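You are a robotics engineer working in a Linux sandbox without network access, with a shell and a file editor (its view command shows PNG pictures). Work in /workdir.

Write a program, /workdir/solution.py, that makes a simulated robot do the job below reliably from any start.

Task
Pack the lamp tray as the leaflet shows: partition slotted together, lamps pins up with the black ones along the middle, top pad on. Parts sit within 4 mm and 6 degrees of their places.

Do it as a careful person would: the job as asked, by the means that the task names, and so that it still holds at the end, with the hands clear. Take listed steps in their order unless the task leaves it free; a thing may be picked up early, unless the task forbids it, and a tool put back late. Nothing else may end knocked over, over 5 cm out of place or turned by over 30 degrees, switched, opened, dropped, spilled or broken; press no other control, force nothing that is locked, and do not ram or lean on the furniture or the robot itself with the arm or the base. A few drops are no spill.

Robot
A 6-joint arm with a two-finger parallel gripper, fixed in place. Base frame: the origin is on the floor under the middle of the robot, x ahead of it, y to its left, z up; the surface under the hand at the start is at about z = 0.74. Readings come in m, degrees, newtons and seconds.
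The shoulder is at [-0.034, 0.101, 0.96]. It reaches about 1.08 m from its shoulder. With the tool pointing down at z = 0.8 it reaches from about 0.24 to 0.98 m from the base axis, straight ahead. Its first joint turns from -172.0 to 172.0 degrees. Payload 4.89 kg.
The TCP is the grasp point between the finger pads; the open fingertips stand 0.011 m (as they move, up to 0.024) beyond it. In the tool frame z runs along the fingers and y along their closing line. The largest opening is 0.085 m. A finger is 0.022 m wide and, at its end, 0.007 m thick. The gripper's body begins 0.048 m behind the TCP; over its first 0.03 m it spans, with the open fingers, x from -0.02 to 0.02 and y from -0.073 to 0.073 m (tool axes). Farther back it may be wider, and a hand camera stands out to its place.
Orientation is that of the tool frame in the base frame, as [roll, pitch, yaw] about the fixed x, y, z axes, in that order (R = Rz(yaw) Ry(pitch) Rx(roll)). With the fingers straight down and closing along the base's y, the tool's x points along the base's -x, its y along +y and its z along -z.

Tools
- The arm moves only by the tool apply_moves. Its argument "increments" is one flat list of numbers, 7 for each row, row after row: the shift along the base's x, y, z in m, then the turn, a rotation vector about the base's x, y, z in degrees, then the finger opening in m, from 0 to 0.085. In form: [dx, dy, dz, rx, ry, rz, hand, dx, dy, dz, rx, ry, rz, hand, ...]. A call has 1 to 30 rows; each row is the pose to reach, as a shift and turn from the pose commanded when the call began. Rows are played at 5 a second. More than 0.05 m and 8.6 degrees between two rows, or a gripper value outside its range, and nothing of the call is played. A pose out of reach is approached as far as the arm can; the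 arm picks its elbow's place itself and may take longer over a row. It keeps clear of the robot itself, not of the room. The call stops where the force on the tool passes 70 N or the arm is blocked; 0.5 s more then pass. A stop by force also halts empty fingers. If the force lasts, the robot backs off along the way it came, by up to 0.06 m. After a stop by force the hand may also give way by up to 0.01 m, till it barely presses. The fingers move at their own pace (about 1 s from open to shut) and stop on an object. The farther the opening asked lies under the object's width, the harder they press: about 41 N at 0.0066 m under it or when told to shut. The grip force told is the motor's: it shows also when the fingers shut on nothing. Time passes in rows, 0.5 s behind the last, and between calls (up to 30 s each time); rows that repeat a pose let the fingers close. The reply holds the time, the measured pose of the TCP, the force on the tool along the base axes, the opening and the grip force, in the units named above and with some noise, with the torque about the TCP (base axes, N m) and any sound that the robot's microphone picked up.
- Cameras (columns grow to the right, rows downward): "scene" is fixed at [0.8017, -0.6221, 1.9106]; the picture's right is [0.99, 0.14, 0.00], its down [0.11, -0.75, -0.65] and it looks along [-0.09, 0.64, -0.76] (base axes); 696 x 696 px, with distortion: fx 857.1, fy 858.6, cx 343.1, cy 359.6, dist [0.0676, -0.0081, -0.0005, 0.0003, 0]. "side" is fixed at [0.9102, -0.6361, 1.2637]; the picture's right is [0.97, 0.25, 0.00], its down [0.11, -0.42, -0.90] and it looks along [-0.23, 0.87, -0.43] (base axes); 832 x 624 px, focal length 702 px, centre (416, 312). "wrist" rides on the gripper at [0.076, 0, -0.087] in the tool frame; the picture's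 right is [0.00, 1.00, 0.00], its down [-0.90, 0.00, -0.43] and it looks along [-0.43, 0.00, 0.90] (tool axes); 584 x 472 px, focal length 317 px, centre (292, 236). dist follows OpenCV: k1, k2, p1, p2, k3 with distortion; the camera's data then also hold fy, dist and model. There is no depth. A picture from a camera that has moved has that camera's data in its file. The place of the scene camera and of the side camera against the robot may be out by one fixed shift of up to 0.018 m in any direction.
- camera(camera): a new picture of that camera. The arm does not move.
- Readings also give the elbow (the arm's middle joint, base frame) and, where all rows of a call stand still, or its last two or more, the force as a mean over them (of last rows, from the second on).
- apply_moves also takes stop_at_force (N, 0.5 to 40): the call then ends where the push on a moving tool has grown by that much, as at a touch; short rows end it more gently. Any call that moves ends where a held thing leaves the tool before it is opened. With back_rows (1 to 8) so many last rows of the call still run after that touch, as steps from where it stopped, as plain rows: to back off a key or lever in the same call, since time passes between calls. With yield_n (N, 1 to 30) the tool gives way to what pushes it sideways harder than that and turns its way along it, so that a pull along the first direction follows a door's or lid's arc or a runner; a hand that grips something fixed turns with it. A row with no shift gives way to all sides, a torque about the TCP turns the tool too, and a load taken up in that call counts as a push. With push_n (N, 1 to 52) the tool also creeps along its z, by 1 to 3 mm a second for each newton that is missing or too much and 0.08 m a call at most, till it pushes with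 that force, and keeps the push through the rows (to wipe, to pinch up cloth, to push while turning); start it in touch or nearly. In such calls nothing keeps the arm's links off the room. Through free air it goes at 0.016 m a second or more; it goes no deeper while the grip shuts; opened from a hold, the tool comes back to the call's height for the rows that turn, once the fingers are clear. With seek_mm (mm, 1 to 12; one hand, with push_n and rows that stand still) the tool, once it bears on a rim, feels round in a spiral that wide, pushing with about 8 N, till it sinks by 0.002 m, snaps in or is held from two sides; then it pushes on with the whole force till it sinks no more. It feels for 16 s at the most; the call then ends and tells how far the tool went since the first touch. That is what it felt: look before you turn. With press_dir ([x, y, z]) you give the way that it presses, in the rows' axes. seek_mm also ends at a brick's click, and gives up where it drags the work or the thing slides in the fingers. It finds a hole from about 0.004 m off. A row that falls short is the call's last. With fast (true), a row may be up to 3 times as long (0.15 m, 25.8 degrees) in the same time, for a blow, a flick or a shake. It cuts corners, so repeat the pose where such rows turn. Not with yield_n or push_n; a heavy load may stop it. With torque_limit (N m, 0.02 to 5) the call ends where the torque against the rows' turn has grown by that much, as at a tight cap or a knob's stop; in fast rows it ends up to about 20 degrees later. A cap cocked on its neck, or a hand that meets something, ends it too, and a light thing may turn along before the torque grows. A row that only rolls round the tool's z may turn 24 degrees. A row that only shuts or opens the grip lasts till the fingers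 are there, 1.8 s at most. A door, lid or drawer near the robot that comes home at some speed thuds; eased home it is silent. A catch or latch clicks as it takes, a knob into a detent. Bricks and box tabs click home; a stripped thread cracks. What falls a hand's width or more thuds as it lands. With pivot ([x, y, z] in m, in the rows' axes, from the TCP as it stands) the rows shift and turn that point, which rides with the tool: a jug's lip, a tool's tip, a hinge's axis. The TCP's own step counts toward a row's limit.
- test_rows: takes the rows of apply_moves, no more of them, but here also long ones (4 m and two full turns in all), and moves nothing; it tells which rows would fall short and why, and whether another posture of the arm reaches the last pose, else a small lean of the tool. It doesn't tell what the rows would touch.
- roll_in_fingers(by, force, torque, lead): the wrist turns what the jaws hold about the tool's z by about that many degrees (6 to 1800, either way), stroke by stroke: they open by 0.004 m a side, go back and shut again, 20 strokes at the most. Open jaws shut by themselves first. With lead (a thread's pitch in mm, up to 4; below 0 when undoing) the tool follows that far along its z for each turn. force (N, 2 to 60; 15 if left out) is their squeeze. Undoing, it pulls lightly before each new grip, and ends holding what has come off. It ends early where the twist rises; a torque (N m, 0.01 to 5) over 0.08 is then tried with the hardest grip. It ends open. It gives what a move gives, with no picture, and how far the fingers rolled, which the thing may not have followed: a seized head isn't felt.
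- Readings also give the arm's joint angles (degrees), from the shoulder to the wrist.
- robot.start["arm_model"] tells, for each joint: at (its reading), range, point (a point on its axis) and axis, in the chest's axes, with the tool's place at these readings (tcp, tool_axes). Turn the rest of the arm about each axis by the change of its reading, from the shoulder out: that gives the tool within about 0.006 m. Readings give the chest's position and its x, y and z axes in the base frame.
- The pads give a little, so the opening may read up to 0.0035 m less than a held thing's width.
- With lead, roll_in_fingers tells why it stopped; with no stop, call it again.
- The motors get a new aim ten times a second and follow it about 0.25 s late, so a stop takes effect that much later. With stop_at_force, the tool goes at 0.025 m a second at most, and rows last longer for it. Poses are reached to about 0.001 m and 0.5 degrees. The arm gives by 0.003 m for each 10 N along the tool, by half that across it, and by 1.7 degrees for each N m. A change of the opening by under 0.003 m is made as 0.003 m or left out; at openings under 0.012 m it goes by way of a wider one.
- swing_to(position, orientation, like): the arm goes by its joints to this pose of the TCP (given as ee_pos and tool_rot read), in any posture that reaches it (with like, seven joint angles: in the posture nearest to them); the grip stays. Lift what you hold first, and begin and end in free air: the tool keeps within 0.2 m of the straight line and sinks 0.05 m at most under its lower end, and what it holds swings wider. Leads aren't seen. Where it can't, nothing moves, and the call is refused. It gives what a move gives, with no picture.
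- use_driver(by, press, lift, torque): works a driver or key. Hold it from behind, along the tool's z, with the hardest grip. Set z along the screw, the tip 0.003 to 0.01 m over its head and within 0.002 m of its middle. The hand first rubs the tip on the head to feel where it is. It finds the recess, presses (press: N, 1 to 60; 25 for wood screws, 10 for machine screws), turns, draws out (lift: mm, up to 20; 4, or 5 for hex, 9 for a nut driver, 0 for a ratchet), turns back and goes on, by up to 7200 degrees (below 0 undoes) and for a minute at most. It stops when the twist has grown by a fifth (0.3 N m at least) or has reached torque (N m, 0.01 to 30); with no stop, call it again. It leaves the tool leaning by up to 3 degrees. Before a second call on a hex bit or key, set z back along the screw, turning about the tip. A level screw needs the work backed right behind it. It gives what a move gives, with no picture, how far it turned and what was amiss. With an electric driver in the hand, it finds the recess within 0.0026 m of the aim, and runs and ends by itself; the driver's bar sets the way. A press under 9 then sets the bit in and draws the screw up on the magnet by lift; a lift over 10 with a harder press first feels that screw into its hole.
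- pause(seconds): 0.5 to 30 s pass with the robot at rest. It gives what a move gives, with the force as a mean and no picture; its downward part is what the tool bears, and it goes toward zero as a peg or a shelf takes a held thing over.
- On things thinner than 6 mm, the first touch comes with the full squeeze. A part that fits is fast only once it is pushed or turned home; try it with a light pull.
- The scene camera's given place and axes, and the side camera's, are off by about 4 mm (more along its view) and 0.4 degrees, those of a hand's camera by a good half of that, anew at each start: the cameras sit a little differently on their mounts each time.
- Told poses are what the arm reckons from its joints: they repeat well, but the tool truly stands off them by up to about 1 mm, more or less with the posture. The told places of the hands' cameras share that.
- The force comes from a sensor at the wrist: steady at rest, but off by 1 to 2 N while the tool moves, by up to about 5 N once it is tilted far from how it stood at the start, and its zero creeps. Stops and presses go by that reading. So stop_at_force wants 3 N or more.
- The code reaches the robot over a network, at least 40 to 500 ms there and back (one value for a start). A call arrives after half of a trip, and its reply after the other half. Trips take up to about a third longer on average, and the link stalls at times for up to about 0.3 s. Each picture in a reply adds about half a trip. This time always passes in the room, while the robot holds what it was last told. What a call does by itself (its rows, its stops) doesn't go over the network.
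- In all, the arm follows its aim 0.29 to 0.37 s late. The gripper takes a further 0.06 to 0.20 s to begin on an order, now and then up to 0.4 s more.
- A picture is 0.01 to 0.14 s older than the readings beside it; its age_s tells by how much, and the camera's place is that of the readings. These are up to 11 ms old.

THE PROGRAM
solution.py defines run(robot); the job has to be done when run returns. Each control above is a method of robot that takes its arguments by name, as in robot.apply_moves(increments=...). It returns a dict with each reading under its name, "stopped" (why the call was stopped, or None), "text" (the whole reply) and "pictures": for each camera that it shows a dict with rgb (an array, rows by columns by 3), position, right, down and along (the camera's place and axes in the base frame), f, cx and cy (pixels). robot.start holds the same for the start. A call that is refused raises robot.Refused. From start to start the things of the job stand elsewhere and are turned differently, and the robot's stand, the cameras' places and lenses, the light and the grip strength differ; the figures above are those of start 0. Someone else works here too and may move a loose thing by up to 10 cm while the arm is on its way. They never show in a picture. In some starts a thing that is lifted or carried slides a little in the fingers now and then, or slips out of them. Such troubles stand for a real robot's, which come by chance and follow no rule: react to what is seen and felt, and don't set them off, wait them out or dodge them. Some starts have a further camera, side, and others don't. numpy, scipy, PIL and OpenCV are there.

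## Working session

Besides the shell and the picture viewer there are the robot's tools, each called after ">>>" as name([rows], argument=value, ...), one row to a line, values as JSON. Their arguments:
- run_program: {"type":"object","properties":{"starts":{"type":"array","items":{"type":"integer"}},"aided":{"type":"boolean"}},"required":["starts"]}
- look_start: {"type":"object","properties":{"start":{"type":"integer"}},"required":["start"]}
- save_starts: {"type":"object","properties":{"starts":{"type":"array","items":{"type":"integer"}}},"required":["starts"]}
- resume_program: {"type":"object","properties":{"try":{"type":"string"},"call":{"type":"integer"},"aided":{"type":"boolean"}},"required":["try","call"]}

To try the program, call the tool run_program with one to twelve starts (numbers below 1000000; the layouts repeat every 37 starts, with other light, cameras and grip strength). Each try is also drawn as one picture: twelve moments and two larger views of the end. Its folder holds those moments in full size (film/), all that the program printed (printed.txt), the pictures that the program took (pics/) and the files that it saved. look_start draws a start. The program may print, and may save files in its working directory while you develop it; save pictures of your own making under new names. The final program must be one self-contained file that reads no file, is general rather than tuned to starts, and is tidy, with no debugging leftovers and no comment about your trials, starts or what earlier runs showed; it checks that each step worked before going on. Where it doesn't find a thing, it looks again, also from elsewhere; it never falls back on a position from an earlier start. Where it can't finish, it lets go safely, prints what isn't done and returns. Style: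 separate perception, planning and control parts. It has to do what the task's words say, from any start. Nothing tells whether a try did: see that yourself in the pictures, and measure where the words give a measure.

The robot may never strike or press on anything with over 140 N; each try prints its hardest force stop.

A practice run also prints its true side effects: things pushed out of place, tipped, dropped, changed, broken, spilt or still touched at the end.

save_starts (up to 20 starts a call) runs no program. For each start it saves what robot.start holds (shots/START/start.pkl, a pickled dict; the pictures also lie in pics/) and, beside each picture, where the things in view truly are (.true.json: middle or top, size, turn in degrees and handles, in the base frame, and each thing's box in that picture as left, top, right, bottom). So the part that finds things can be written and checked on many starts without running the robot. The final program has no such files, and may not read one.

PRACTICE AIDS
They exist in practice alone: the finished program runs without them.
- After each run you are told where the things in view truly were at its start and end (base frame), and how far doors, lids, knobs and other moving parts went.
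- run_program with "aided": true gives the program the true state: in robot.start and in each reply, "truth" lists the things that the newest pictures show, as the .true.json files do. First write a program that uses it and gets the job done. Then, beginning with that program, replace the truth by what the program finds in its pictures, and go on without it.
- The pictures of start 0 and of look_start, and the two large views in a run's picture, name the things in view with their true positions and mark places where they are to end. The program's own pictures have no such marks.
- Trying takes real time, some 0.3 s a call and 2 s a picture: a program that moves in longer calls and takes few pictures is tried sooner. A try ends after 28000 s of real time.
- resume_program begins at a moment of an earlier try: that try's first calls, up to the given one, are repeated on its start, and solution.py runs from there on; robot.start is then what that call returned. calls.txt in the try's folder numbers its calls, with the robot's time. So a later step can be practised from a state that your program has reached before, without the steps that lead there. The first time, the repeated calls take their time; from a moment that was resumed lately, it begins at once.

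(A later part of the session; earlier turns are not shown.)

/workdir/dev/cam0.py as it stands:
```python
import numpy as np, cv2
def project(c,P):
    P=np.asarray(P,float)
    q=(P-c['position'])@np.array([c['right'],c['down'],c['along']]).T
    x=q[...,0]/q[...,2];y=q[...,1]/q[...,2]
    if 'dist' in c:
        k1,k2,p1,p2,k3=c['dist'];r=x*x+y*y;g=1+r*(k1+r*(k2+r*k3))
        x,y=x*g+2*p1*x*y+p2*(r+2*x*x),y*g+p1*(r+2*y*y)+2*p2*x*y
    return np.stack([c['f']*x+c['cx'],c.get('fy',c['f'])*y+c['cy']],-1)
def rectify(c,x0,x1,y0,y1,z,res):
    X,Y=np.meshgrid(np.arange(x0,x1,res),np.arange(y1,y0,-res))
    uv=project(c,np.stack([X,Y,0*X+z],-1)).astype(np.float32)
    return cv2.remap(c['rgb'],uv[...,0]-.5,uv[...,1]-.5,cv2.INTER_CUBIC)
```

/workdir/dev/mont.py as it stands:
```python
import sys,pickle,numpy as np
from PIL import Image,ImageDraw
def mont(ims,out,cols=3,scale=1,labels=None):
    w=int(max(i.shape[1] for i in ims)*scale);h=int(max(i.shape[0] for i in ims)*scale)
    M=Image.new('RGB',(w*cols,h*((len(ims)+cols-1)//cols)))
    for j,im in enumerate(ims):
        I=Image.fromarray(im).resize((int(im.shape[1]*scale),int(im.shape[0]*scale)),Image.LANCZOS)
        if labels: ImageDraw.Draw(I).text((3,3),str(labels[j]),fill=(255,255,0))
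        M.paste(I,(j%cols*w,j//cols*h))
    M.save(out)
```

View /workdir/v/a.png

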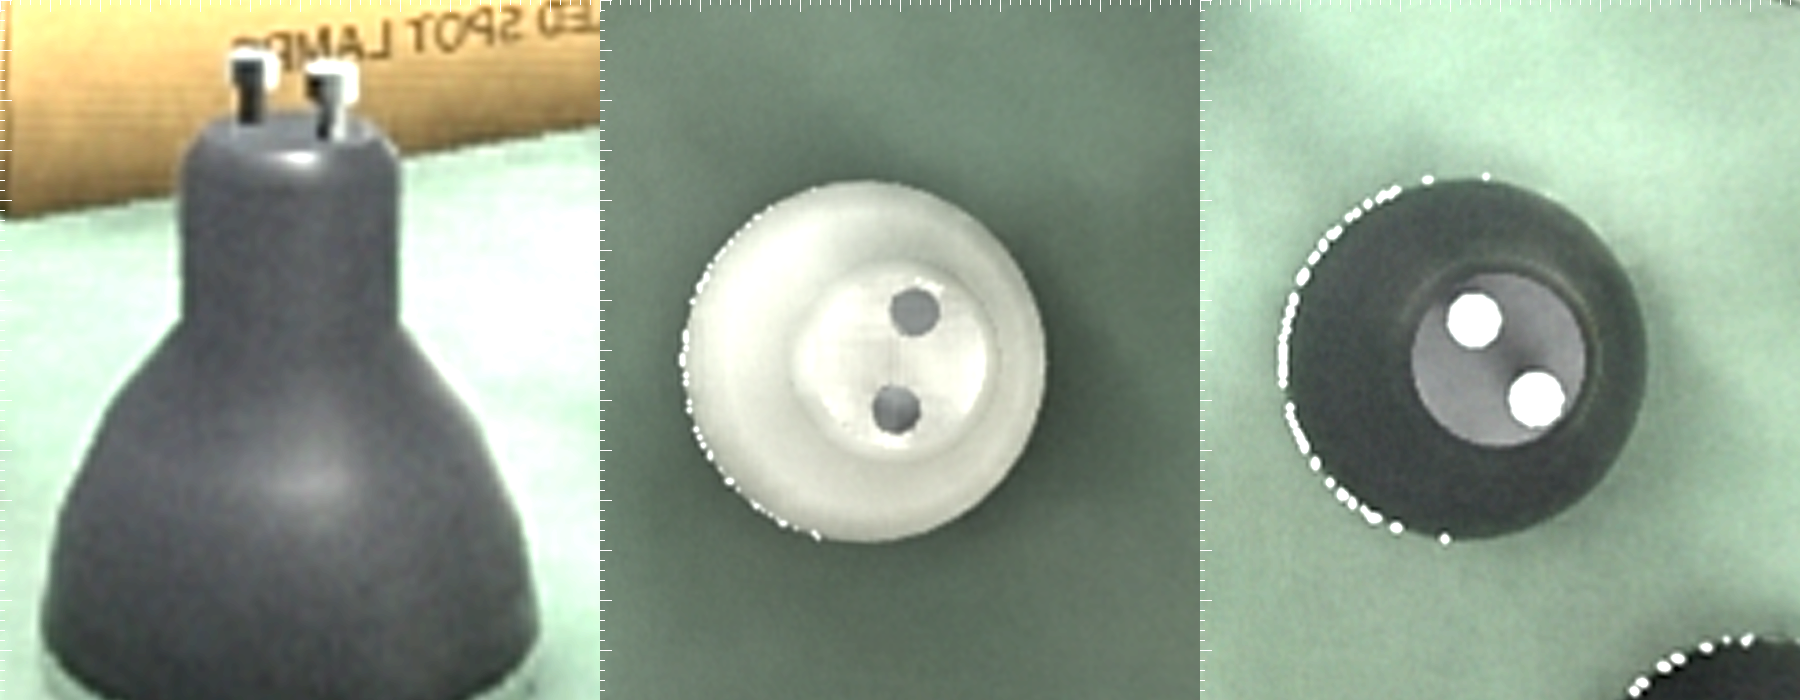

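View /workdir/v/b.png

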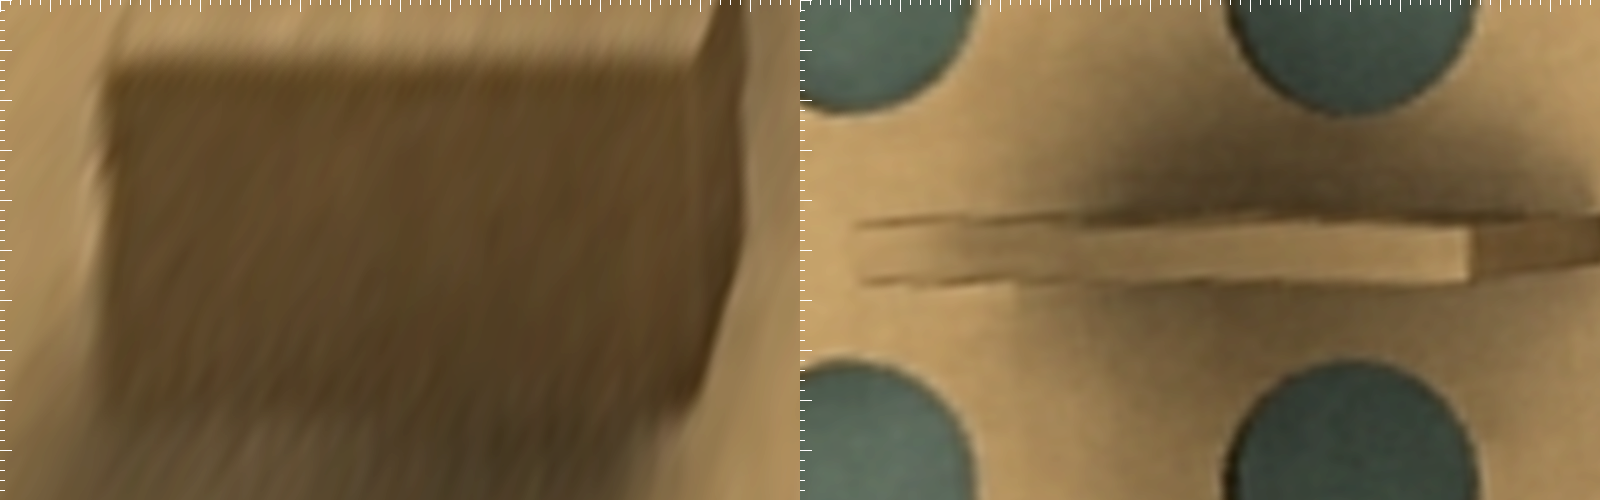

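```bash
cd /workdir
cat > src/a_parts.py <<'E'
"""Pack the lamp tray: slot the partition together, fill the cells, lay the top pad on.

The file has five parts: the shapes of the things, perception, planning, control and the job.
Poses are 4 x 4 matrices in the base frame, lengths are metres and angles are degrees.
"""
import itertools
from dataclasses import dataclass

import cv2
import numpy as np
from scipy.optimize import least_squares
from scipy.spatial.transform import Rotation

# ======================================================================================
# Poses and the shapes of the things
# ======================================================================================

X, Y, Z = np.eye(3)


def shift(x=0.0, y=0.0, z=0.0):
    pose = np.eye(4)
    pose[:3, 3] = x, y, z
    return pose


def turn(rotation_vector):
    pose = np.eye(4)
    pose[:3, :3] = Rotation.from_rotvec(rotation_vector, degrees=True).as_matrix()
    return pose


def upright(position, yaw=0.0):
    return shift(*position) @ turn(Z * yaw)


def inverse(pose):
    return np.linalg.inv(pose)


def place(pose, points):
    return np.asarray(points, float) @ pose[:3, :3].T + pose[:3, 3]


def origin(pose):
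    return pose[:3, 3].copy()


def bearing(vector):
    return float(np.degrees(np.arctan2(vector[1], vector[0])))


def yaw_of(pose):
    return bearing(pose[:3, 0])


def lean_of(pose):
    """Angle between a thing's own z and the vertical."""
    return float(np.degrees(np.arccos(np.clip(pose[2, 2], -1, 1))))


def rotation_between(start, end):
    return Rotation.from_matrix(end[:3, :3] @ start[:3, :3].T).as_rotvec(degrees=True)


def distance(a, b):
    return float(np.linalg.norm(a[:3, 3] - b[:3, 3]))


def wrap(angle, period=360.0):
    return (angle + period / 2) % period - period / 2


def unit(vectors):
    return vectors / (np.linalg.norm(vectors, axis=-1, keepdims=True) + 1e-12)


def box(xs, ys, zs):
    return np.sort(np.array([xs, ys, zs], float), axis=1).T


def corners(limits):
    return np.array(list(itertools.product(*limits.T)))


def segment(start, end, outward, spacing=0.004):
    """Samples of a straight edge: rows of point, tangent and the way out of its bright face."""
    start, end = np.array(start, float), np.array(end, float)
    count = max(1, round(np.linalg.norm(end - start) / spacing))
    share = (np.arange(count)[:, None] + 0.5) / count
    directions = np.tile(np.r_[unit(end - start), outward], (count, 1))
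    return np.hstack([start + share * (end - start), directions])


def ring(centre, radius, count):
    angles = np.arange(count) * 2 * np.pi / count
    return np.array(centre, float) + radius * np.c_[np.cos(angles), np.sin(angles), 0 * angles]


def rays_hit(limits, eye, points):
    """Which of the sight lines from the eye to the points pass through a box."""
    rays = points - eye
    rays = np.where(np.abs(rays) < 1e-12, 1e-12, rays)
    first, second = (limits[0] - eye) / rays, (limits[1] - eye) / rays
    enter, leave = np.minimum(first, second).max(1), np.maximum(first, second).min(1)
    return (enter < leave) & (leave > 0) & (enter < 0.995)


PITCH = 0.057
CELL_COLUMNS = PITCH * np.array([-1.5, -0.5, 0.5, 1.5])
CELL_ROWS = PITCH * np.array([-1.0, 0.0, 1.0])


class Shape:
    """A rigid thing in its own frame: its edges for fitting, its boxes for hiding and clearance."""

    channel = "warm"
    edges = np.zeros((0, 9))
    boxes = ()

    def outline(self, eye):
        return self.edges[~self.hides(eye, self.edges[:, :3], margin=-0.0002)]

    def hides(self, eye, points, margin=0.001):
        hidden = np.zeros(len(points), bool)
        for limits in self.boxes:
            hidden |= rays_hit(limits + [[-margin], [margin]], eye, points)
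        return hidden


class Tray(Shape):
    """Origin under the middle, x along the long sides."""

    name = "tray"
    OUTER, INNER = (0.1219, 0.0874), (0.113, 0.0846)
    HEIGHT, FLOOR = 0.048, 0.005

    def __init__(self):
        (length, width), (inner_length, inner_width), top = self.OUTER, self.INNER, self.HEIGHT
        edges, self.boxes = [], []
        for side in (1, -1):
            for y, outward in ((width, Y), (inner_width, -Y)):
                edges.append(segment((-0.11, side * y, top), (0.11, side * y, top), side * outward))
            end, liner = side * length, side * inner_length
            edges.append(segment((end, -0.085, top), (end, 0.085, top), side * X, 0.003))
            for low, high in ((-0.082, -0.035), (-0.022, 0.022), (0.035, 0.082)):
                edges.append(segment((liner, low, top), (liner, high, top), -side * X, 0.003))
            self.boxes.append(box((-length, length), (side * inner_width, side * width), (0, top)))
            self.boxes.append(box((liner, end), (-width, width), (0, top)))
        self.edges = np.vstack(edges)


class Strip(Shape):
    """Origin under the middle, x along the strip. Long ones are slotted from above."""

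    HEIGHT, THICKNESS, MOUTH = 0.036, 0.003, 0.004

    def __init__(self, name, length, top_slots):
        self.name, self.length, self.top_slots = name, length, top_slots
        half, face, top = length / 2, self.THICKNESS / 2, self.HEIGHT
        self.boxes = [box((-half, half), (-face, face), (0, top))]
        stops = sorted([-half, half] + [x + s * self.MOUTH for x in top_slots for s in (1, -1)])
        edges = []
        for side in (1, -1):
            for low, high in zip(stops[::2], stops[1::2]):
                edges.append(segment((low + 0.002, side * face, top),
                                     (high - 0.002, side * face, top), side * Y))
            edges.append(segment((side * half, -0.0004, top), (side * half, 0.0004, top),
                                 side * X, 0.0002))
        self.edges = np.vstack(edges)


class Pad(Shape):
    """Origin under the middle, x along the long sides; the tab stands across them."""

    name = "top pad"
    HALF, THICKNESS, HOLE = (0.1116, 0.0833), 0.003, 0.0145
    TAB = box((-0.0025, 0.0025), (-0.03, 0.03), (0.003, 0.038))

    def __init__(self):
        (length, width), top = self.HALF, self.THICKNESS
        self.holes = np.array([(x, y, top) for x in CELL_COLUMNS for y in CELL_ROWS])
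        self.boxes = [box((-length, length), (-width, width), (0, top)), self.TAB]
        edges = []
        for side in (1, -1):
            edges.append(segment((-0.108, side * width, top), (0.108, side * width, top), side * Y))
            edges.append(segment((side * length, -0.08, top), (side * length, 0.08, top), side * X))
        spokes = ring((0, 0, 0), 1.0, 20)
        for hole in self.holes:
            edges.append(np.hstack([hole + self.HOLE * spokes, np.cross(Z, spokes), -spokes]))
        self.edges = np.vstack(edges)

    def hides(self, eye, points, margin=0.001):
        plate, tab = (rays_hit(b + [[-margin], [margin]], eye, points) for b in self.boxes)
        rays = points - eye
        crossing = eye + rays * ((self.THICKNESS - eye[2]) / (rays[:, 2] + 1e-12))[:, None]
        to_hole = np.linalg.norm(crossing[:, None] - self.holes, axis=2).min(1)
        return tab | (plate & (to_hole > self.HOLE - 3 * margin))


class Lamp(Shape):
    """Origin in the middle of the lens, z toward the pins, x through both pins."""

    RADIUS, HEIGHT, NECK_RADIUS, NECK_FOOT = 0.025, 0.059, 0.0109, 0.033
    PIN_OFFSET, PIN_RADIUS = 0.005, 0.0025
    BELL = ((0.025, 0.0025), (0.0248, 0.005), (0.0228, 0.014), (0.0182, 0.0235), (0.011, 0.033))
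    NECK = ((0.0109, 0.033), (0.0109, 0.0485), (0.009, 0.052))

    def __init__(self, colour):
        self.name, self.colour, self.channel = colour + " lamp", colour, colour
        self.boxes = [box((-0.022, 0.022), (-0.022, 0.022), (0, 0.022)),
                      box((-0.011, 0.011), (-0.011, 0.011), (0.022, self.HEIGHT))]
        self.solids = [np.vstack([ring((0, 0, z), r, 72) for r, z in profile])
                       for profile in (self.BELL, self.NECK)]

    def outline(self, eye):
        """The silhouette: the hulls of bell and neck, each where the other does not cover it."""
        sight = unit(0.025 * Z - eye)
        across = unit(np.cross(sight, X if abs(sight[0]) < 0.7 else Y))
        axes = np.array([across, np.cross(sight, across)])

        def flatten(points):
            rays = points - eye
            return (1000 * (rays @ axes.T) / (rays @ sight)[:, None]).astype(np.float32)

        hulls = [solid[cv2.convexHull(flatten(solid), returnPoints=False)[:, 0]]
                 for solid in self.solids]
        samples = []
        for hull, other in zip(hulls, hulls[::-1]):
            loop = np.vstack([hull, hull[:1]])
            run = np.r_[0, np.cumsum(np.linalg.norm(np.diff(loop, axis=0), axis=1))]
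            stations = np.arange(0, run[-1] - 0.0005, 0.002)
            here, ahead = (np.c_[[np.interp(stations + d, run, c) for c in loop.T]].T
                           for d in (0, 0.0005))
            cover = flatten(other)
            free = [cv2.pointPolygonTest(cover, tuple(map(float, p)), True) < -5
                    for p in flatten(here)]
            outward = unit(here - hull.mean(0))
            samples.append(np.hstack([here, unit(ahead - here), outward])[free])
        return np.vstack(samples)


TRAY, PAD = Tray(), Pad()
LONG_STRIP = Strip("long strip", 0.236, (-PITCH, 0.0, PITCH))
SHORT_STRIP = Strip("short strip", 0.167, ())
LAMPS = {colour: Lamp(colour) for colour in ("white", "black")}

RACK_FLOOR = 0.008
RACK_ORDER = tuple(zip([SHORT_STRIP] * 3 + [LONG_STRIP] * 2, 0.034 * np.arange(-2, 3)))

FULL_OPENING = 0.085


def finger_reach(opening):
    """How far the fingertips stand beyond the TCP; they swing on links as they close."""
    link, pivot = 0.057, 0.0052

    def rise(width):
        return np.sqrt(link ** 2 - (width / 2 - pivot) ** 2)

    return 0.0105 + rise(opening) - rise(FULL_OPENING)


def gripper_solids(opening):
    """Convex pieces of the gripper, as corner points in the tool frame."""
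    tip, gap = finger_reach(opening), opening / 2
    solids = [corners(box((-0.03, 0.03), (-0.04, 0.04), (-0.08, -0.066))),
              corners(box((-0.019, 0.019), (-0.04, 0.04), (-0.07, -0.048)))]
    for side in (1, -1):
        def slab(half_width, inner, outer, z):
            return corners(box((-half_width, half_width), (side * inner, side * outer), (z, z)))

        pad_root = slab(0.011, gap, gap + 0.008, tip - 0.038)
        solids.append(np.vstack([slab(0.011, gap, gap + 0.007, tip), pad_root]))
        solids.append(np.vstack([slab(0.007, gap, gap + 0.013, tip - 0.01),
                                 slab(0.007, gap, gap + 0.016, tip - 0.04)]))
        solids.append(np.vstack([slab(0.018, gap + 0.0005, gap + 0.017, tip - 0.04),
                                 slab(0.018, 0.006, 0.03, -0.075)]))
        solids.append(np.vstack([slab(0.014, gap + 0.003, gap + 0.031, tip - 0.037),
                                 slab(0.014, 0.025, 0.073, -0.07)]))
    return solids
E
cat > dev/colors.py <<'E'
import pickle,json,numpy as np,cv2
from cam0 import *
for cam in('scene','wrist'):
  for i in range(0,37,3):
    s=pickle.load(open(f'shots/{i}/start.pkl','rb'));c=s['pictures'][cam]
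    im=cv2.GaussianBlur(c['rgb'].astype(np.float32),(0,0),1)+4
    u=np.log(im[...,0]/im[...,1]);v=np.log(im[...,2]/im[...,1])
    g=(u<-.12)&(v<-.06)&(u>-.5)&(v>-.4)&(im[...,1]>40)
    t=(u>.12)&(v<-.35)&(im[...,1]>50); w=im.min(2)>170
    f=lambda m:(np.round([np.median(u[m]),np.median(v[m]),np.median(im[...,1][m])],2).tolist(),int(m.sum())) if m.sum()>50 else None
    print(cam,i,f(g),f(t),f(w))
E
python3 dev/colors.py
```

```text
scene 0 ([-0.1599999964237213, -0.14000000059604645, 93.68000030517578], 98374) ([0.1899999976158142, -0.4000000059604645, 135.42999267578125], 29031) ([0.009999999776482582, -0.07000000029802322, 205.6300048828125], 34229)
scene 3 ([-0.25999999046325684, -0.07000000029802322, 103.51000213623047], 73871) ([0.1599999964237213, -0.4000000059604645, 79.22000122070312], 3410) ([-0.07999999821186066, -0.0, 221.2100067138672], 40669)
scene 6 ([-0.18000000715255737, -0.10999999940395355, 93.51000213623047], 115335) ([0.17000000178813934, -0.3799999952316284, 135.24000549316406], 20667) ([-0.009999999776482582, -0.05000000074505806, 210.86000061035156], 29455)
scene 9 ([-0.14000000059604645, -0.17000000178813934, 90.19999694824219], 110280) ([0.20999999344348907, -0.4300000071525574, 112.93000030517578], 29011) ([0.029999999329447746, -0.10000000149011612, 202.0800018310547], 29345)
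scene 12 ([-0.2199999988079071, -0.07999999821186066, 94.77999877929688], 115221) ([0.1599999964237213, -0.3700000047683716, 107.69999694824219], 5640) ([-0.03999999910593033, -0.019999999552965164, 202.6199951171875], 32246)
scene 15 ([-0.1599999964237213, -0.12999999523162842, 97.38999938964844], 96453) ([0.18000000715255737, -0.4000000059604645, 138.13999938964844], 22404) ([0.009999999776482582, -0.05999999865889549, 212.10000610351562], 29745)
scene 18 ([-0.17000000178813934, -0.15000000596046448, 89.9800033569336], 83103) ([0.17000000178813934, -0.4099999964237213, 118.5199966430664], 27633) ([-0.009999999776482582, -0.07999999821186066, 199.11000061035156], 25262)
scene 21 ([-0.17000000178813934, -0.15000000596046448, 89.20999908447266], 95205) ([0.17000000178813934, -0.41999998688697815, 125.02999877929688], 29038) ([-0.0, -0.09000000357627869, 194.1199951171875], 24433)
scene 24 ([-0.14000000059604645, -0.1599999964237213, 110.68000030517578], 88974) ([0.20999999344348907, -0.41999998688697815, 150.02999877929688], 37305) ([0.029999999329447746, -0.09000000357627869, 233.85000610351562], 41039)
scene 27 ([-0.18000000715255737, -0.11999999731779099, 95.36000061035156], 99185) ([0.1599999964237213, -0.38999998569488525, 138.39999389648438], 21582) ([-0.019999999552965164, -0.05999999865889549, 213.10000610351562], 26655)
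scene 30 ([-0.14000000059604645, -0.15000000596046448, 91.87999725341797], 65203) ([0.20999999344348907, -0.4099999964237213, 131.2100067138672], 20394) ([0.029999999329447746, -0.07999999821186066, 206.25999450683594], 23662)
scene 33 ([-0.15000000596046448, -0.11999999731779099, 98.13999938964844], 107203) ([0.1899999976158142, -0.38999998569488525, 144.33999633789062], 25797) ([0.009999999776482582, -0.05999999865889549, 219.85000610351562], 40749)
scene 36 ([-0.17000000178813934, -0.15000000596046448, 101.18000030517578], 113318) ([0.17000000178813934, -0.4099999964237213, 144.17999267578125], 34910) ([-0.0, -0.07999999821186066, 216.3699951171875], 38256)
wrist 0 ([-0.1599999964237213, -0.14000000059604645, 95.16999816894531], 48693) ([0.18000000715255737, -0.4099999964237213, 94.83000183105469], 5036) ([-0.009999999776482582, -0.05999999865889549, 196.11000061035156], 2998)
wrist 3 ([-0.20999999344348907, -0.07000000029802322, 99.2699966430664], 87665) ([0.17000000178813934, -0.3700000047683716, 109.33000183105469], 8360) ([-0.03999999910593033, -0.019999999552965164, 212.07000732421875], 10907)
wrist 6 ([-0.1899999976158142, -0.10999999940395355, 90.9000015258789], 108040) ([0.1599999964237213, -0.3799999952316284, 127.55999755859375], 17523) ([-0.019999999552965164, -0.05000000074505806, 205.19000244140625], 13404)
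wrist 9 ([-0.12999999523162842, -0.17000000178813934, 92.69999694824219], 61374) ([0.2199999988079071, -0.4300000071525574, 119.51000213623047], 34790) ([0.03999999910593033, -0.10000000149011612, 209.82000732421875], 16022)
wrist 12 ([-0.2199999988079071, -0.09000000357627869, 110.1500015258789], 48935) ([0.12999999523162842, -0.36000001430511475, 134.74000549316406], 3122) ([-0.05000000074505806, -0.019999999552965164, 221.66000366210938], 3247)
wrist 15 ([-0.18000000715255737, -0.12999999523162842, 111.88999938964844], 72980) ([0.17000000178813934, -0.4000000059604645, 113.11000061035156], 7225) ([-0.009999999776482582, -0.05999999865889549, 225.4199981689453], 9501)
wrist 18 ([-0.15000000596046448, -0.14000000059604645, 86.44000244140625], 24132) ([0.1899999976158142, -0.4099999964237213, 121.86000061035156], 12843) ([-0.009999999776482582, -0.05999999865889549, 195.8800048828125], 703)
wrist 21 ([-0.17000000178813934, -0.10999999940395355, 90.7699966430664], 33851) ([0.1899999976158142, -0.3799999952316284, 101.13999938964844], 7715) ([-0.019999999552965164, -0.029999999329447746, 183.25], 428)
wrist 24 ([-0.1599999964237213, -0.12999999523162842, 95.68000030517578], 15987) ([0.17000000178813934, -0.4000000059604645, 137.92999267578125], 12698) ([-0.019999999552965164, -0.0, 188.33999633789062], 54)
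wrist 27 ([-0.17000000178813934, -0.12999999523162842, 93.19999694824219], 41693) ([0.18000000715255737, -0.4000000059604645, 107.05999755859375], 11939) ([-0.019999999552965164, -0.05000000074505806, 185.42999267578125], 535)
wrist 30 ([-0.12999999523162842, -0.14000000059604645, 96.1500015258789], 96325) ([0.2199999988079071, -0.4099999964237213, 130.60000610351562], 28218) ([0.029999999329447746, -0.07999999821186066, 209.1300048828125], 12521)
wrist 33 ([-0.14000000059604645, -0.12999999523162842, 88.61000061035156], 85479) ([0.20999999344348907, -0.4000000059604645, 124.37999725341797], 27448) ([0.029999999329447746, -0.07000000029802322, 195.42999267578125], 12730)
wrist 36 ([-0.1599999964237213, -0.1599999964237213, 100.41000366210938], 72314) ([0.1899999976158142, -0.41999998688697815, 132.6999969482422], 18031) ([0.009999999776482582, -0.09000000357627869, 207.75], 8055)
```

```bash
cd /workdir; cat > src/b_perception.py <<'E'


# ======================================================================================
# Perception
# ======================================================================================

NOMINAL_MOUNT = np.array([[0.0, -0.9026, -0.4305, 0.0757],
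                          [1.0, 0.0, 0.0, 0.0],
                          [0.0, -0.4305, 0.9026, -0.0864],
                          [0.0, 0.0, 0.0, 1.0]])
BENCH_COLOUR = np.array([80.0, 95.0, 84.0])
ON_BENCH = (0, 1, 5)
ANY_WAY = (0, 1, 2, 3, 4, 5)


def told_camera_pose(picture):
    pose = shift(*picture["position"])
    axes = np.array([picture["right"], picture["down"], picture["along"]]).T
    pose[:3, :3] = Rotation.from_matrix(axes).as_matrix()
    return pose


def nudge(step):
    """Pose for a small step: three shifts in metres, three turns in degrees."""
    return shift(*step[:3]) @ turn(step[3:])


def tints(rgb):
    """How warm and how green each pixel is, whatever its brightness."""
    red, green, blue = np.moveaxis(np.log(rgb + 4.0), -1, 0)
    return red - blue, 2 * green - red - blue


def soft(value, width):
    return np.clip(value / width, -1, 1)


class View:
    """A picture, balanced on the bench's colour, with the pose and lens that it was taken with."""

    def __init__(self, picture, pose, tool=None, opening=None, slack=5):
        self.pose, self.tool = pose, tool
        self.focal = np.array([picture["f"], picture.get("fy", picture["f"])])
        self.centre = np.array([picture["cx"], picture["cy"]]) - 0.5
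        self.distortion = picture.get("dist")
        self.rgb = self._balanced(picture["rgb"].astype(np.float32))
        self.clear = np.ones(self.rgb.shape[:2], np.float32)
        self.clear[:3] = self.clear[-3:] = self.clear[:, :3] = self.clear[:, -3:] = 0
        if tool is not None:
            self._mask_gripper(opening, slack)
        self._layers = {}

    @staticmethod
    def _balanced(rgb):
        coarse = cv2.blur(rgb, (5, 5))[::4, ::4]
        warmth, greenness = tints(coarse)
        bench = (greenness > 0.2) & (np.abs(warmth + 0.05) < 0.22) & (coarse[..., 1] > 45)
        if bench.sum() < 300:
            return rgb
        gain = BENCH_COLOUR / np.median(coarse[bench], axis=0)
        return (rgb * gain / gain[1] * np.clip(gain[1], 0.7, 1.4)).astype(np.float32)

    def _mask_gripper(self, opening, slack):
        for solid in gripper_solids(opening):
            hull = cv2.convexHull(np.round(self.project(place(self.tool, solid))).astype(np.int32))
            cv2.fillConvexPoly(self.clear, hull, 0)
            cv2.polylines(self.clear, [hull], True, 0, 2 * slack)

    @property
    def eye(self):
        return self.pose[:3, 3]

    def project(self, points, pose=None):
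        pose = self.pose if pose is None else pose
        local = (points - pose[:3, 3]) @ pose[:3, :3]
        flat = np.clip(local[..., :2] / np.maximum(local[..., 2:], 1e-3), -2.5, 2.5)
        if self.distortion is not None:
            k1, k2, p1, p2, k3 = self.distortion
            x, y = flat[..., 0], flat[..., 1]
            r = np.minimum(x * x + y * y, 1.0)
            gain = 1 + r * (k1 + r * (k2 + r * k3))
            flat = np.stack([x * gain + 2 * p1 * x * y + p2 * (r + 2 * x * x),
                             y * gain + 2 * p2 * x * y + p1 * (r + 2 * y * y)], -1)
        return flat * self.focal + self.centre

    def layer(self, name):
        """Edge images, and colour classes from -1 (surely not) to 1 (surely), 0 where unseen."""
        if not self._layers:
            sharp = cv2.GaussianBlur(self.rgb, (0, 0), 0.6)
            smooth = cv2.GaussianBlur(self.rgb, (0, 0), 0.9)
            warmth, greenness = tints(smooth)
            light = smooth[..., 0] / BENCH_COLOUR[0]
            classes = {
                "bench": np.minimum.reduce([soft(greenness - 0.17, 0.04), soft(light - 0.3, 0.1),
                                            soft(0.24 - np.abs(warmth + 0.05), 0.05)]),
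                "card": np.minimum(soft(warmth - 0.3, 0.08), soft(light - 0.4, 0.1)),
                "blue": soft(-0.4 - warmth, 0.1),
                "white": np.minimum.reduce([soft(light - 1.2, 0.15), soft(0.18 - greenness, 0.04),
                                            soft(0.24 - np.abs(warmth - 0.06), 0.05)]),
                "paper": np.minimum(soft(light - 1.75, 0.15), soft(0.3 - warmth, 0.05)),
                "black": np.minimum(soft(0.68 - smooth[..., 1] / BENCH_COLOUR[1], 0.08),
                                    soft(0.22 - greenness, 0.08)),
            }
            warm = sharp[..., 0] - 0.85 * sharp[..., 2]
            classes["glow"] = np.clip(warm / 50, 0, 1.5)
            self._layers = {key: value * self.clear for key, value in classes.items()}
            self._layers.update(warm=warm, colour=sharp, clear=self.clear)
        return self._layers[name]

    def sample(self, name, pixels, interpolation=cv2.INTER_LINEAR):
        image = self.layer(name)
        grid = pixels.astype(np.float32).reshape(pixels.shape[0], -1, 2)
        values = cv2.remap(image, grid, None, interpolation)
        return values.reshape(pixels.shape[:-1] + image.shape[2:])

    def at(self, name, points):
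        return self.sample(name, self.project(points))

    def share(self, name, points):
        """The part of the points in sight that show a colour class; None if few are in sight."""
        seen = self.at("clear", points) > 0.9
        if seen.mean() < 0.3:
            return None
        return float((self.at(name, points)[seen] > 0).mean())


# ---- coarse search: slide a set of colour probes over the bench -----------------------

def patch(xs, ys, z, spacing=0.008):
    axes = [np.linspace(a, b, max(1, round(abs(b - a) / spacing) + 1)) for a, b in (xs, ys)]
    return np.array([(x, y, z) for x in axes[0] for y in axes[1]])


def border(length, width, z):
    sides = [patch((-length, length), (s * width, s * width), z) for s in (1, -1)]
    return np.vstack(sides + [patch((s * length, s * length), (-width, width), z) for s in (1, -1)])


def disc(radius, z):
    return np.vstack([ring((0, 0, z), radius * share, count)
                      for share, count in ((1.0, 16), (0.65, 10), (0.3, 5))])


def scan(view, probes, bench_z, centre, radius, step, yaws, count, apart, least):
    """Best poses for probes of (colour class, points at one height, weight), best first."""
    extent = max(np.linalg.norm(points[:, :2], axis=1).max() for _, points, _ in probes)
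    rim, half = int(extent / step) + 2, int(radius / step)
    ticks = step * np.arange(-half - rim, half + rim + 1)
    xs, ys = np.meshgrid(centre[0] + ticks, centre[1] + ticks)
    plans = [view.at(name, np.dstack([xs, ys, np.full_like(xs, bench_z + points[0, 2])]))
             for name, points, _ in probes]
    total = sum(abs(weight) for _, _, weight in probes)
    size = cv2.getOptimalDFTSize(len(ticks))
    spectra = [cv2.dft(np.pad(plan, (0, size - len(ticks)))) for plan in plans]
    best = np.full((2 * half + 1, 2 * half + 1), -1.0, np.float32)
    best_yaw = np.zeros_like(best)
    for yaw in yaws:
        product = 0
        for spectrum, (_, points, weight) in zip(spectra, probes):
            cells = np.round(place(turn(Z * yaw), points)[:, :2] / step).astype(int) + rim
            kernel = np.zeros((size, size), np.float32)
            np.add.at(kernel, (cells[:, 1], cells[:, 0]), weight / total / len(points))
            product = product + cv2.mulSpectrums(spectrum, cv2.dft(kernel), 0, conjB=True)
        score = cv2.idft(product, flags=cv2.DFT_SCALE)[:len(best), :len(best)]
        best_yaw[score > best] = yaw
        best = np.maximum(best, score)
    found = []
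    while len(found) < count and best.max() > least:
        row, column = np.unravel_index(best.argmax(), best.shape)
        position = xs[row + rim, column + rim], ys[row + rim, column + rim], bench_z
        found.append((upright(position, best_yaw[row, column]), float(best[row, column])))
        cv2.circle(best, (int(column), int(row)), int(apart / step), -1.0, -1)
    return found


def scan_tray(view, bench_z, centre, radius):
    length, width = TRAY.OUTER
    probes = [("card", patch((-0.1, 0.1), (-0.06, 0.06), 0.02, 0.012), 0.5)]
    for z in (0.002, TRAY.HEIGHT):
        probes += [("card", border(length - 0.005, width - 0.004, z), 1.0),
                   ("card", border(length + 0.007, width + 0.007, z), -1.0)]
    return scan(view, probes, bench_z, centre, radius, 0.004, range(0, 180, 4), 3, 0.08, 0.2)


def scan_pad(view, bench_z, centre, radius):
    length, width = PAD.HALF
    top = PAD.THICKNESS
    holes = np.vstack([ring(hole, 0.007, 6) for hole in PAD.holes])
    webs = np.vstack([ring(hole, 0.022, 8) for hole in PAD.holes])
    probes = [("card", holes, -1.0), ("card", webs, 1.0),
              ("card", border(length + 0.007, width + 0.007, top), -0.5)]
    return scan(view, probes, bench_z, centre, radius, 0.004, range(0, 180, 4), 2, 0.1, 0.3)


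def scan_rack(view, bench_z, centre, radius):
    """Places that look like a mix of card and blue, the size of the strips' rack."""
    probes = [("card", disc(0.06, 0.02), 1.0), ("blue", disc(0.06, 0.02), 1.0),
              ("bench", disc(0.07, 0.01), -0.5), ("bench", ring((0, 0, 0), 0.125, 48), 0.5)]
    return scan(view, probes, bench_z, centre, radius, 0.006, [0], 8, 0.1, -0.1)


def scan_strips(view, strip, foot_z, centre, radius):
    half, top = strip.length / 2, strip.HEIGHT

    def line(low, high, y):
        return patch((low, high), (y, y), top, 0.002)

    probes = [("glow", line(-half, half, 0), 1.0),
              ("glow", np.vstack([line(-half, half, y) for y in (0.0036, -0.0036)]), -1.0),
              ("glow", np.vstack([line(s * (half - 0.008), s * (half - 0.002), 0) for s in (1, -1)]), 0.15),
              ("glow", np.vstack([line(s * (half + 0.002), s * (half + 0.008), 0) for s in (1, -1)]), -0.15)]
    return scan(view, probes, foot_z, centre, radius, 0.0015, np.arange(0, 180, 1.5), 14, 0.02, 0.08)


def scan_lamps(view, colour, bench_z, centre, radius):
    probes = [(colour, disc(0.019, 0.008), 1.0), (colour, disc(0.007, 0.042), 0.5),
              (colour, ring((0, 0, 0.008), 0.032, 32), -1.0),
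              (colour, ring((0, 0, 0.05), 0.03, 32), -0.3),
              ("bench", ring((0, 0, 0.004), 0.034, 32), 0.5)]
    return scan(view, probes, bench_z, centre, radius, 0.003, [0], 20, 0.04, 0.35)


# ---- fine fit: pull a shape's edges onto those of the picture --------------------------

@dataclass
class Fit:
    pose: np.ndarray
    support: float = 0.0
    spread: float = 1.0

    def good(self, support=0.5, spread=0.0005):
        return self.support >= support and self.spread <= spread


@dataclass
class Matches:
    points: np.ndarray
    targets: np.ndarray
    normals: np.ndarray
    weights: np.ndarray

    def misses(self, pixels):
        return ((pixels - self.targets) * self.normals).sum(1)


def match_edges(view, shape, pose, reach, hiders=()):
    """For each edge sample in sight, the best picture edge within reach pixels across it."""
    samples = shape.outline(place(inverse(pose), view.eye))
    points = place(pose, samples[:, :3])
    seen = np.ones(len(points), bool)
    for other, other_pose in hiders:
        back = inverse(other_pose)
        seen &= ~other.hides(place(back, view.eye), place(back, points))
    if len(points):
        seen &= view.at("clear", points) > 0.99
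    samples, points = samples[seen], points[seen]
    if not len(points):
        return Matches(np.zeros((0, 3)), np.zeros((0, 2)), np.zeros((0, 2)), np.zeros(0))
    pixels = view.project(points)
    along, outward = (view.project(place(pose, samples[:, :3] + 1e-4 * samples[:, k:k + 3])) - pixels
                      for k in (3, 6))
    along = unit(along)
    normals = along[:, ::-1] * (1, -1)
    normals *= np.where((normals * outward).sum(1) < 0, -1, 1)[:, None]

    steps = np.arange(-reach - 1.0, reach + 1.01, 0.5)
    lines = pixels[:, None] + steps[None, :, None] * normals[:, None]
    signed = shape.channel == "warm"
    profile = np.mean([view.sample("warm" if signed else "colour", lines + k * along[:, None],
                                   cv2.INTER_CUBIC) for k in (-1, 0, 1)], axis=0)
    slope = profile[:, :-2] - profile[:, 2:]
    if not signed:
        slope = np.linalg.norm(slope + 2 * (slope - slope.mean(-1, keepdims=True)), axis=-1) / 2
    steps = steps[1:-1]
    before, here, after = slope[:, :-2], slope[:, 1:-1], slope[:, 2:]
    merit = np.where((here >= before) & (here >= after), here, 0) * (1 - 0.4 * (steps[1:-1] / reach) ** 2)
    rows, peak = np.arange(len(points)), merit.argmax(1)
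    before, here, after = before[rows, peak], here[rows, peak], after[rows, peak]
    fraction = np.clip(0.5 * (before - after) / (before - 2 * here + after - 1e-6), -0.5, 0.5)
    offsets = steps[1:-1][peak] + 0.5 * fraction
    weights = np.clip((here - 2.0) / 8.0, 0, 1) * (merit[rows, peak] > 0)
    return Matches(samples[:, :3], pixels + offsets[:, None] * normals, normals, weights)


def solve(misses, sigmas, start, tolerance):
    """Robust least squares with a Gaussian prior; returns the step and its covariance."""
    def terms(scaled):
        values = misses(scaled * sigmas)
        robust = np.sign(values) * tolerance * np.sqrt(np.log1p((values / tolerance) ** 2))
        return np.r_[robust / 0.5, scaled]

    result = least_squares(terms, start / sigmas, method="lm", max_nfev=25 * len(sigmas), xtol=1e-4)
    return result.x * sigmas, np.linalg.inv(result.jac.T @ result.jac) * np.outer(sigmas, sigmas)


def fit_shape(view, shape, pose, free=ON_BENCH, reaches=(8, 5, 3, 2), hiders=(), sigmas=(0.01, 5.0)):
    """Fit the free axes (0-2 shifts, 3-5 turns, in the shape's frame) of a pose to a picture."""
    free = list(free)
    scale = np.repeat(sigmas, 3)[free]
    values, covariance, matches = np.zeros(len(free)), np.diag(scale ** 2), None

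    def posed(values):
        step = np.zeros(6)
        step[free] = values
        return pose @ nudge(step)

    def misses(values):
        return matches.misses(view.project(place(posed(values), matches.points)))

    for reach in reaches:
        matches = match_edges(view, shape, posed(values), reach, hiders)
        if np.count_nonzero(matches.weights) < 12:
            return Fit(pose)
        values, covariance = solve(lambda v: misses(v) * matches.weights, scale, values, reach / 4)
    support = np.mean((np.abs(misses(values)) < 0.9) & (matches.weights > 0.1))
    spread = max(np.sqrt(covariance[k, k]) for k, axis in enumerate(free) if axis < 3)
    return Fit(posed(values), float(support), float(spread))


def calibrate(views, tray, mount):
    """Find the hand camera's true mount and the tray's pose from several views of the tray."""
    sigmas = np.r_[[0.004] * 3, [0.3] * 3, 0.02, 0.02, 0.003, 5.0]
    values = np.zeros(10)

    def unpack(values):
        return mount @ nudge(values[:6]), tray @ nudge(np.r_[values[6:9], 0, 0, values[9]])

    def misses(values):
        new_mount, new_tray = unpack(values)
        return [m.misses(view.project(place(new_tray, m.points), view.tool @ new_mount))
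                for view, m in zip(views, matches)]

    for reach in (12, 8, 5, 3, 2, 2):
        new_mount, new_tray = unpack(values)
        for view in views:
            view.pose = view.tool @ new_mount
        matches = [match_edges(view, TRAY, new_tray, reach) for view in views]
        weights = np.concatenate([m.weights for m in matches])
        values, _ = solve(lambda v: np.concatenate(misses(v)) * weights, sigmas, values, reach / 4)
    support = min(np.mean((np.abs(miss) < 0.9) & (m.weights > 0.1)) if len(miss) else 0.0
                  for miss, m in zip(misses(values), matches))
    return (*unpack(values), float(support))
E
cat > dev/build.sh <<'E'
cd /workdir; cat src/*.py > ${1:-dev/sol.py}
E
cat > dev/tools.py <<'E'
import subprocess;subprocess.run(['bash','/workdir/dev/build.sh'])
import pickle,json,time,re,glob
from sol import *
from mont import mont
np.set_printoptions(precision=4,suppress=True,linewidth=200)
def start(i):
    s=pickle.load(open(f'/workdir/shots/{i}/start.pkl','rb'));t=json.load(open(f'/workdir/shots/{i}/pics/000_scene.true.json'))['things']
    return s,t
def canvas(v,k=1): return cv2.resize(np.clip(v.rgb,0,255).astype(np.uint8),None,fx=k,fy=k,interpolation=cv2.INTER_CUBIC)
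def dots(im,v,P,col=(255,0,0),k=1):
    for u in v.project(P):
        if abs(u).max()<2000: cv2.circle(im,tuple(np.round(((u+.5)*k-.5)*16).astype(int).tolist()),8,col,-1,cv2.LINE_AA,4)
def draw(im,v,shape,pose,col=(255,0,0),k=1):
    dots(im,v,place(pose,shape.outline(place(inverse(pose),v.eye))[:,:3]),col,k)
E
cat > dev/t3.py <<'E'
from tools import *
ims=[]
for i in range(37):
    s,T=start(i);p=s['pictures']['scene'];v=View(p,told_camera_pose(p));t0=time.time();c=(0.7,0.15)
    tr=scan_tray(v,.74,c,.65);t1=time.time();pd=scan_pad(v,.74,c,.65);rk=scan_rack(v,.74,c,.65)
    la={k:scan_lamps(v,k,.74,c,.65) for k in('white','black')}
    t=T[0];e=origin(tr[0][0])[:2]-t['centre'][:2]
    rc=np.mean([x['centre'][:2] for x in T if 'strip' in x['name']],0)
    rk=[r for r in rk if distance(r[0],tr[0][0])>.15 and distance(r[0],pd[0][0])>.13]
    out=[]
    for k in la:
        tl=[np.array(x['centre'][:2]) for x in T if x['name'].startswith(k)]
        sc=[max([sc for P,sc in la[k] if np.linalg.norm(origin(P)[:2]-e-q)<.015],default=0) for q in tl]
        out.append(f"{k} n={len(la[k])} min={min(sc):.2f} next={[round(x[1],2) for x in la[k][(7 if k=='white' else 3):]][:3]}")
    print(i,'tray',(e*1e3).round(),round(wrap(yaw_of(tr[0][0])-t['yaw'],180)),[round(x[1],2) for x in tr[:2]],'pad',origin(pd[0][0])[:2],round(yaw_of(pd[0][0])),'r=%.3f'%np.linalg.norm(origin(pd[0][0])[:2]-e-[.06,0]),[round(x[1],2) for x in pd],'rack',[(round(np.linalg.norm(origin(r[0])[:2]-rc)*1e3),round(r[1],2)) for r in rk[:2]],*out)
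print(time.time()-t0,t1-t0)
E
python3 dev/t3.py
```

```text
Traceback (most recent call last):
  File "/workdir/dev/t3.py", line 5, in <module>
    tr=scan_tray(v,.74,c,.65);t1=time.time();pd=scan_pad(v,.74,c,.65);rk=scan_rack(v,.74,c,.65)
  File "/workdir/dev/sol.py", line 463, in scan_tray
    return scan(view, probes, bench_z, centre, radius, 0.004, range(0, 180, 4), 3, 0.08, 0.2)
  File "/workdir/dev/sol.py", line 444, in scan
    product = product + cv2.mulSpectrums(spectrum, cv2.dft(kernel), 0, conjB=True)
                        ~~~~~~~~~~~~~~~~^^^^^^^^^^^^^^^^^^^^^^^^^^^^^^^^^^^^^^^^^^
cv2.error: OpenCV(4.12.0) /io/opencv/modules/core/src/dxt.cpp:3723: error: (-215:Assertion failed) type == srcB.type() && srcA.size() == srcB.size() in function 'mulSpectrums'
```

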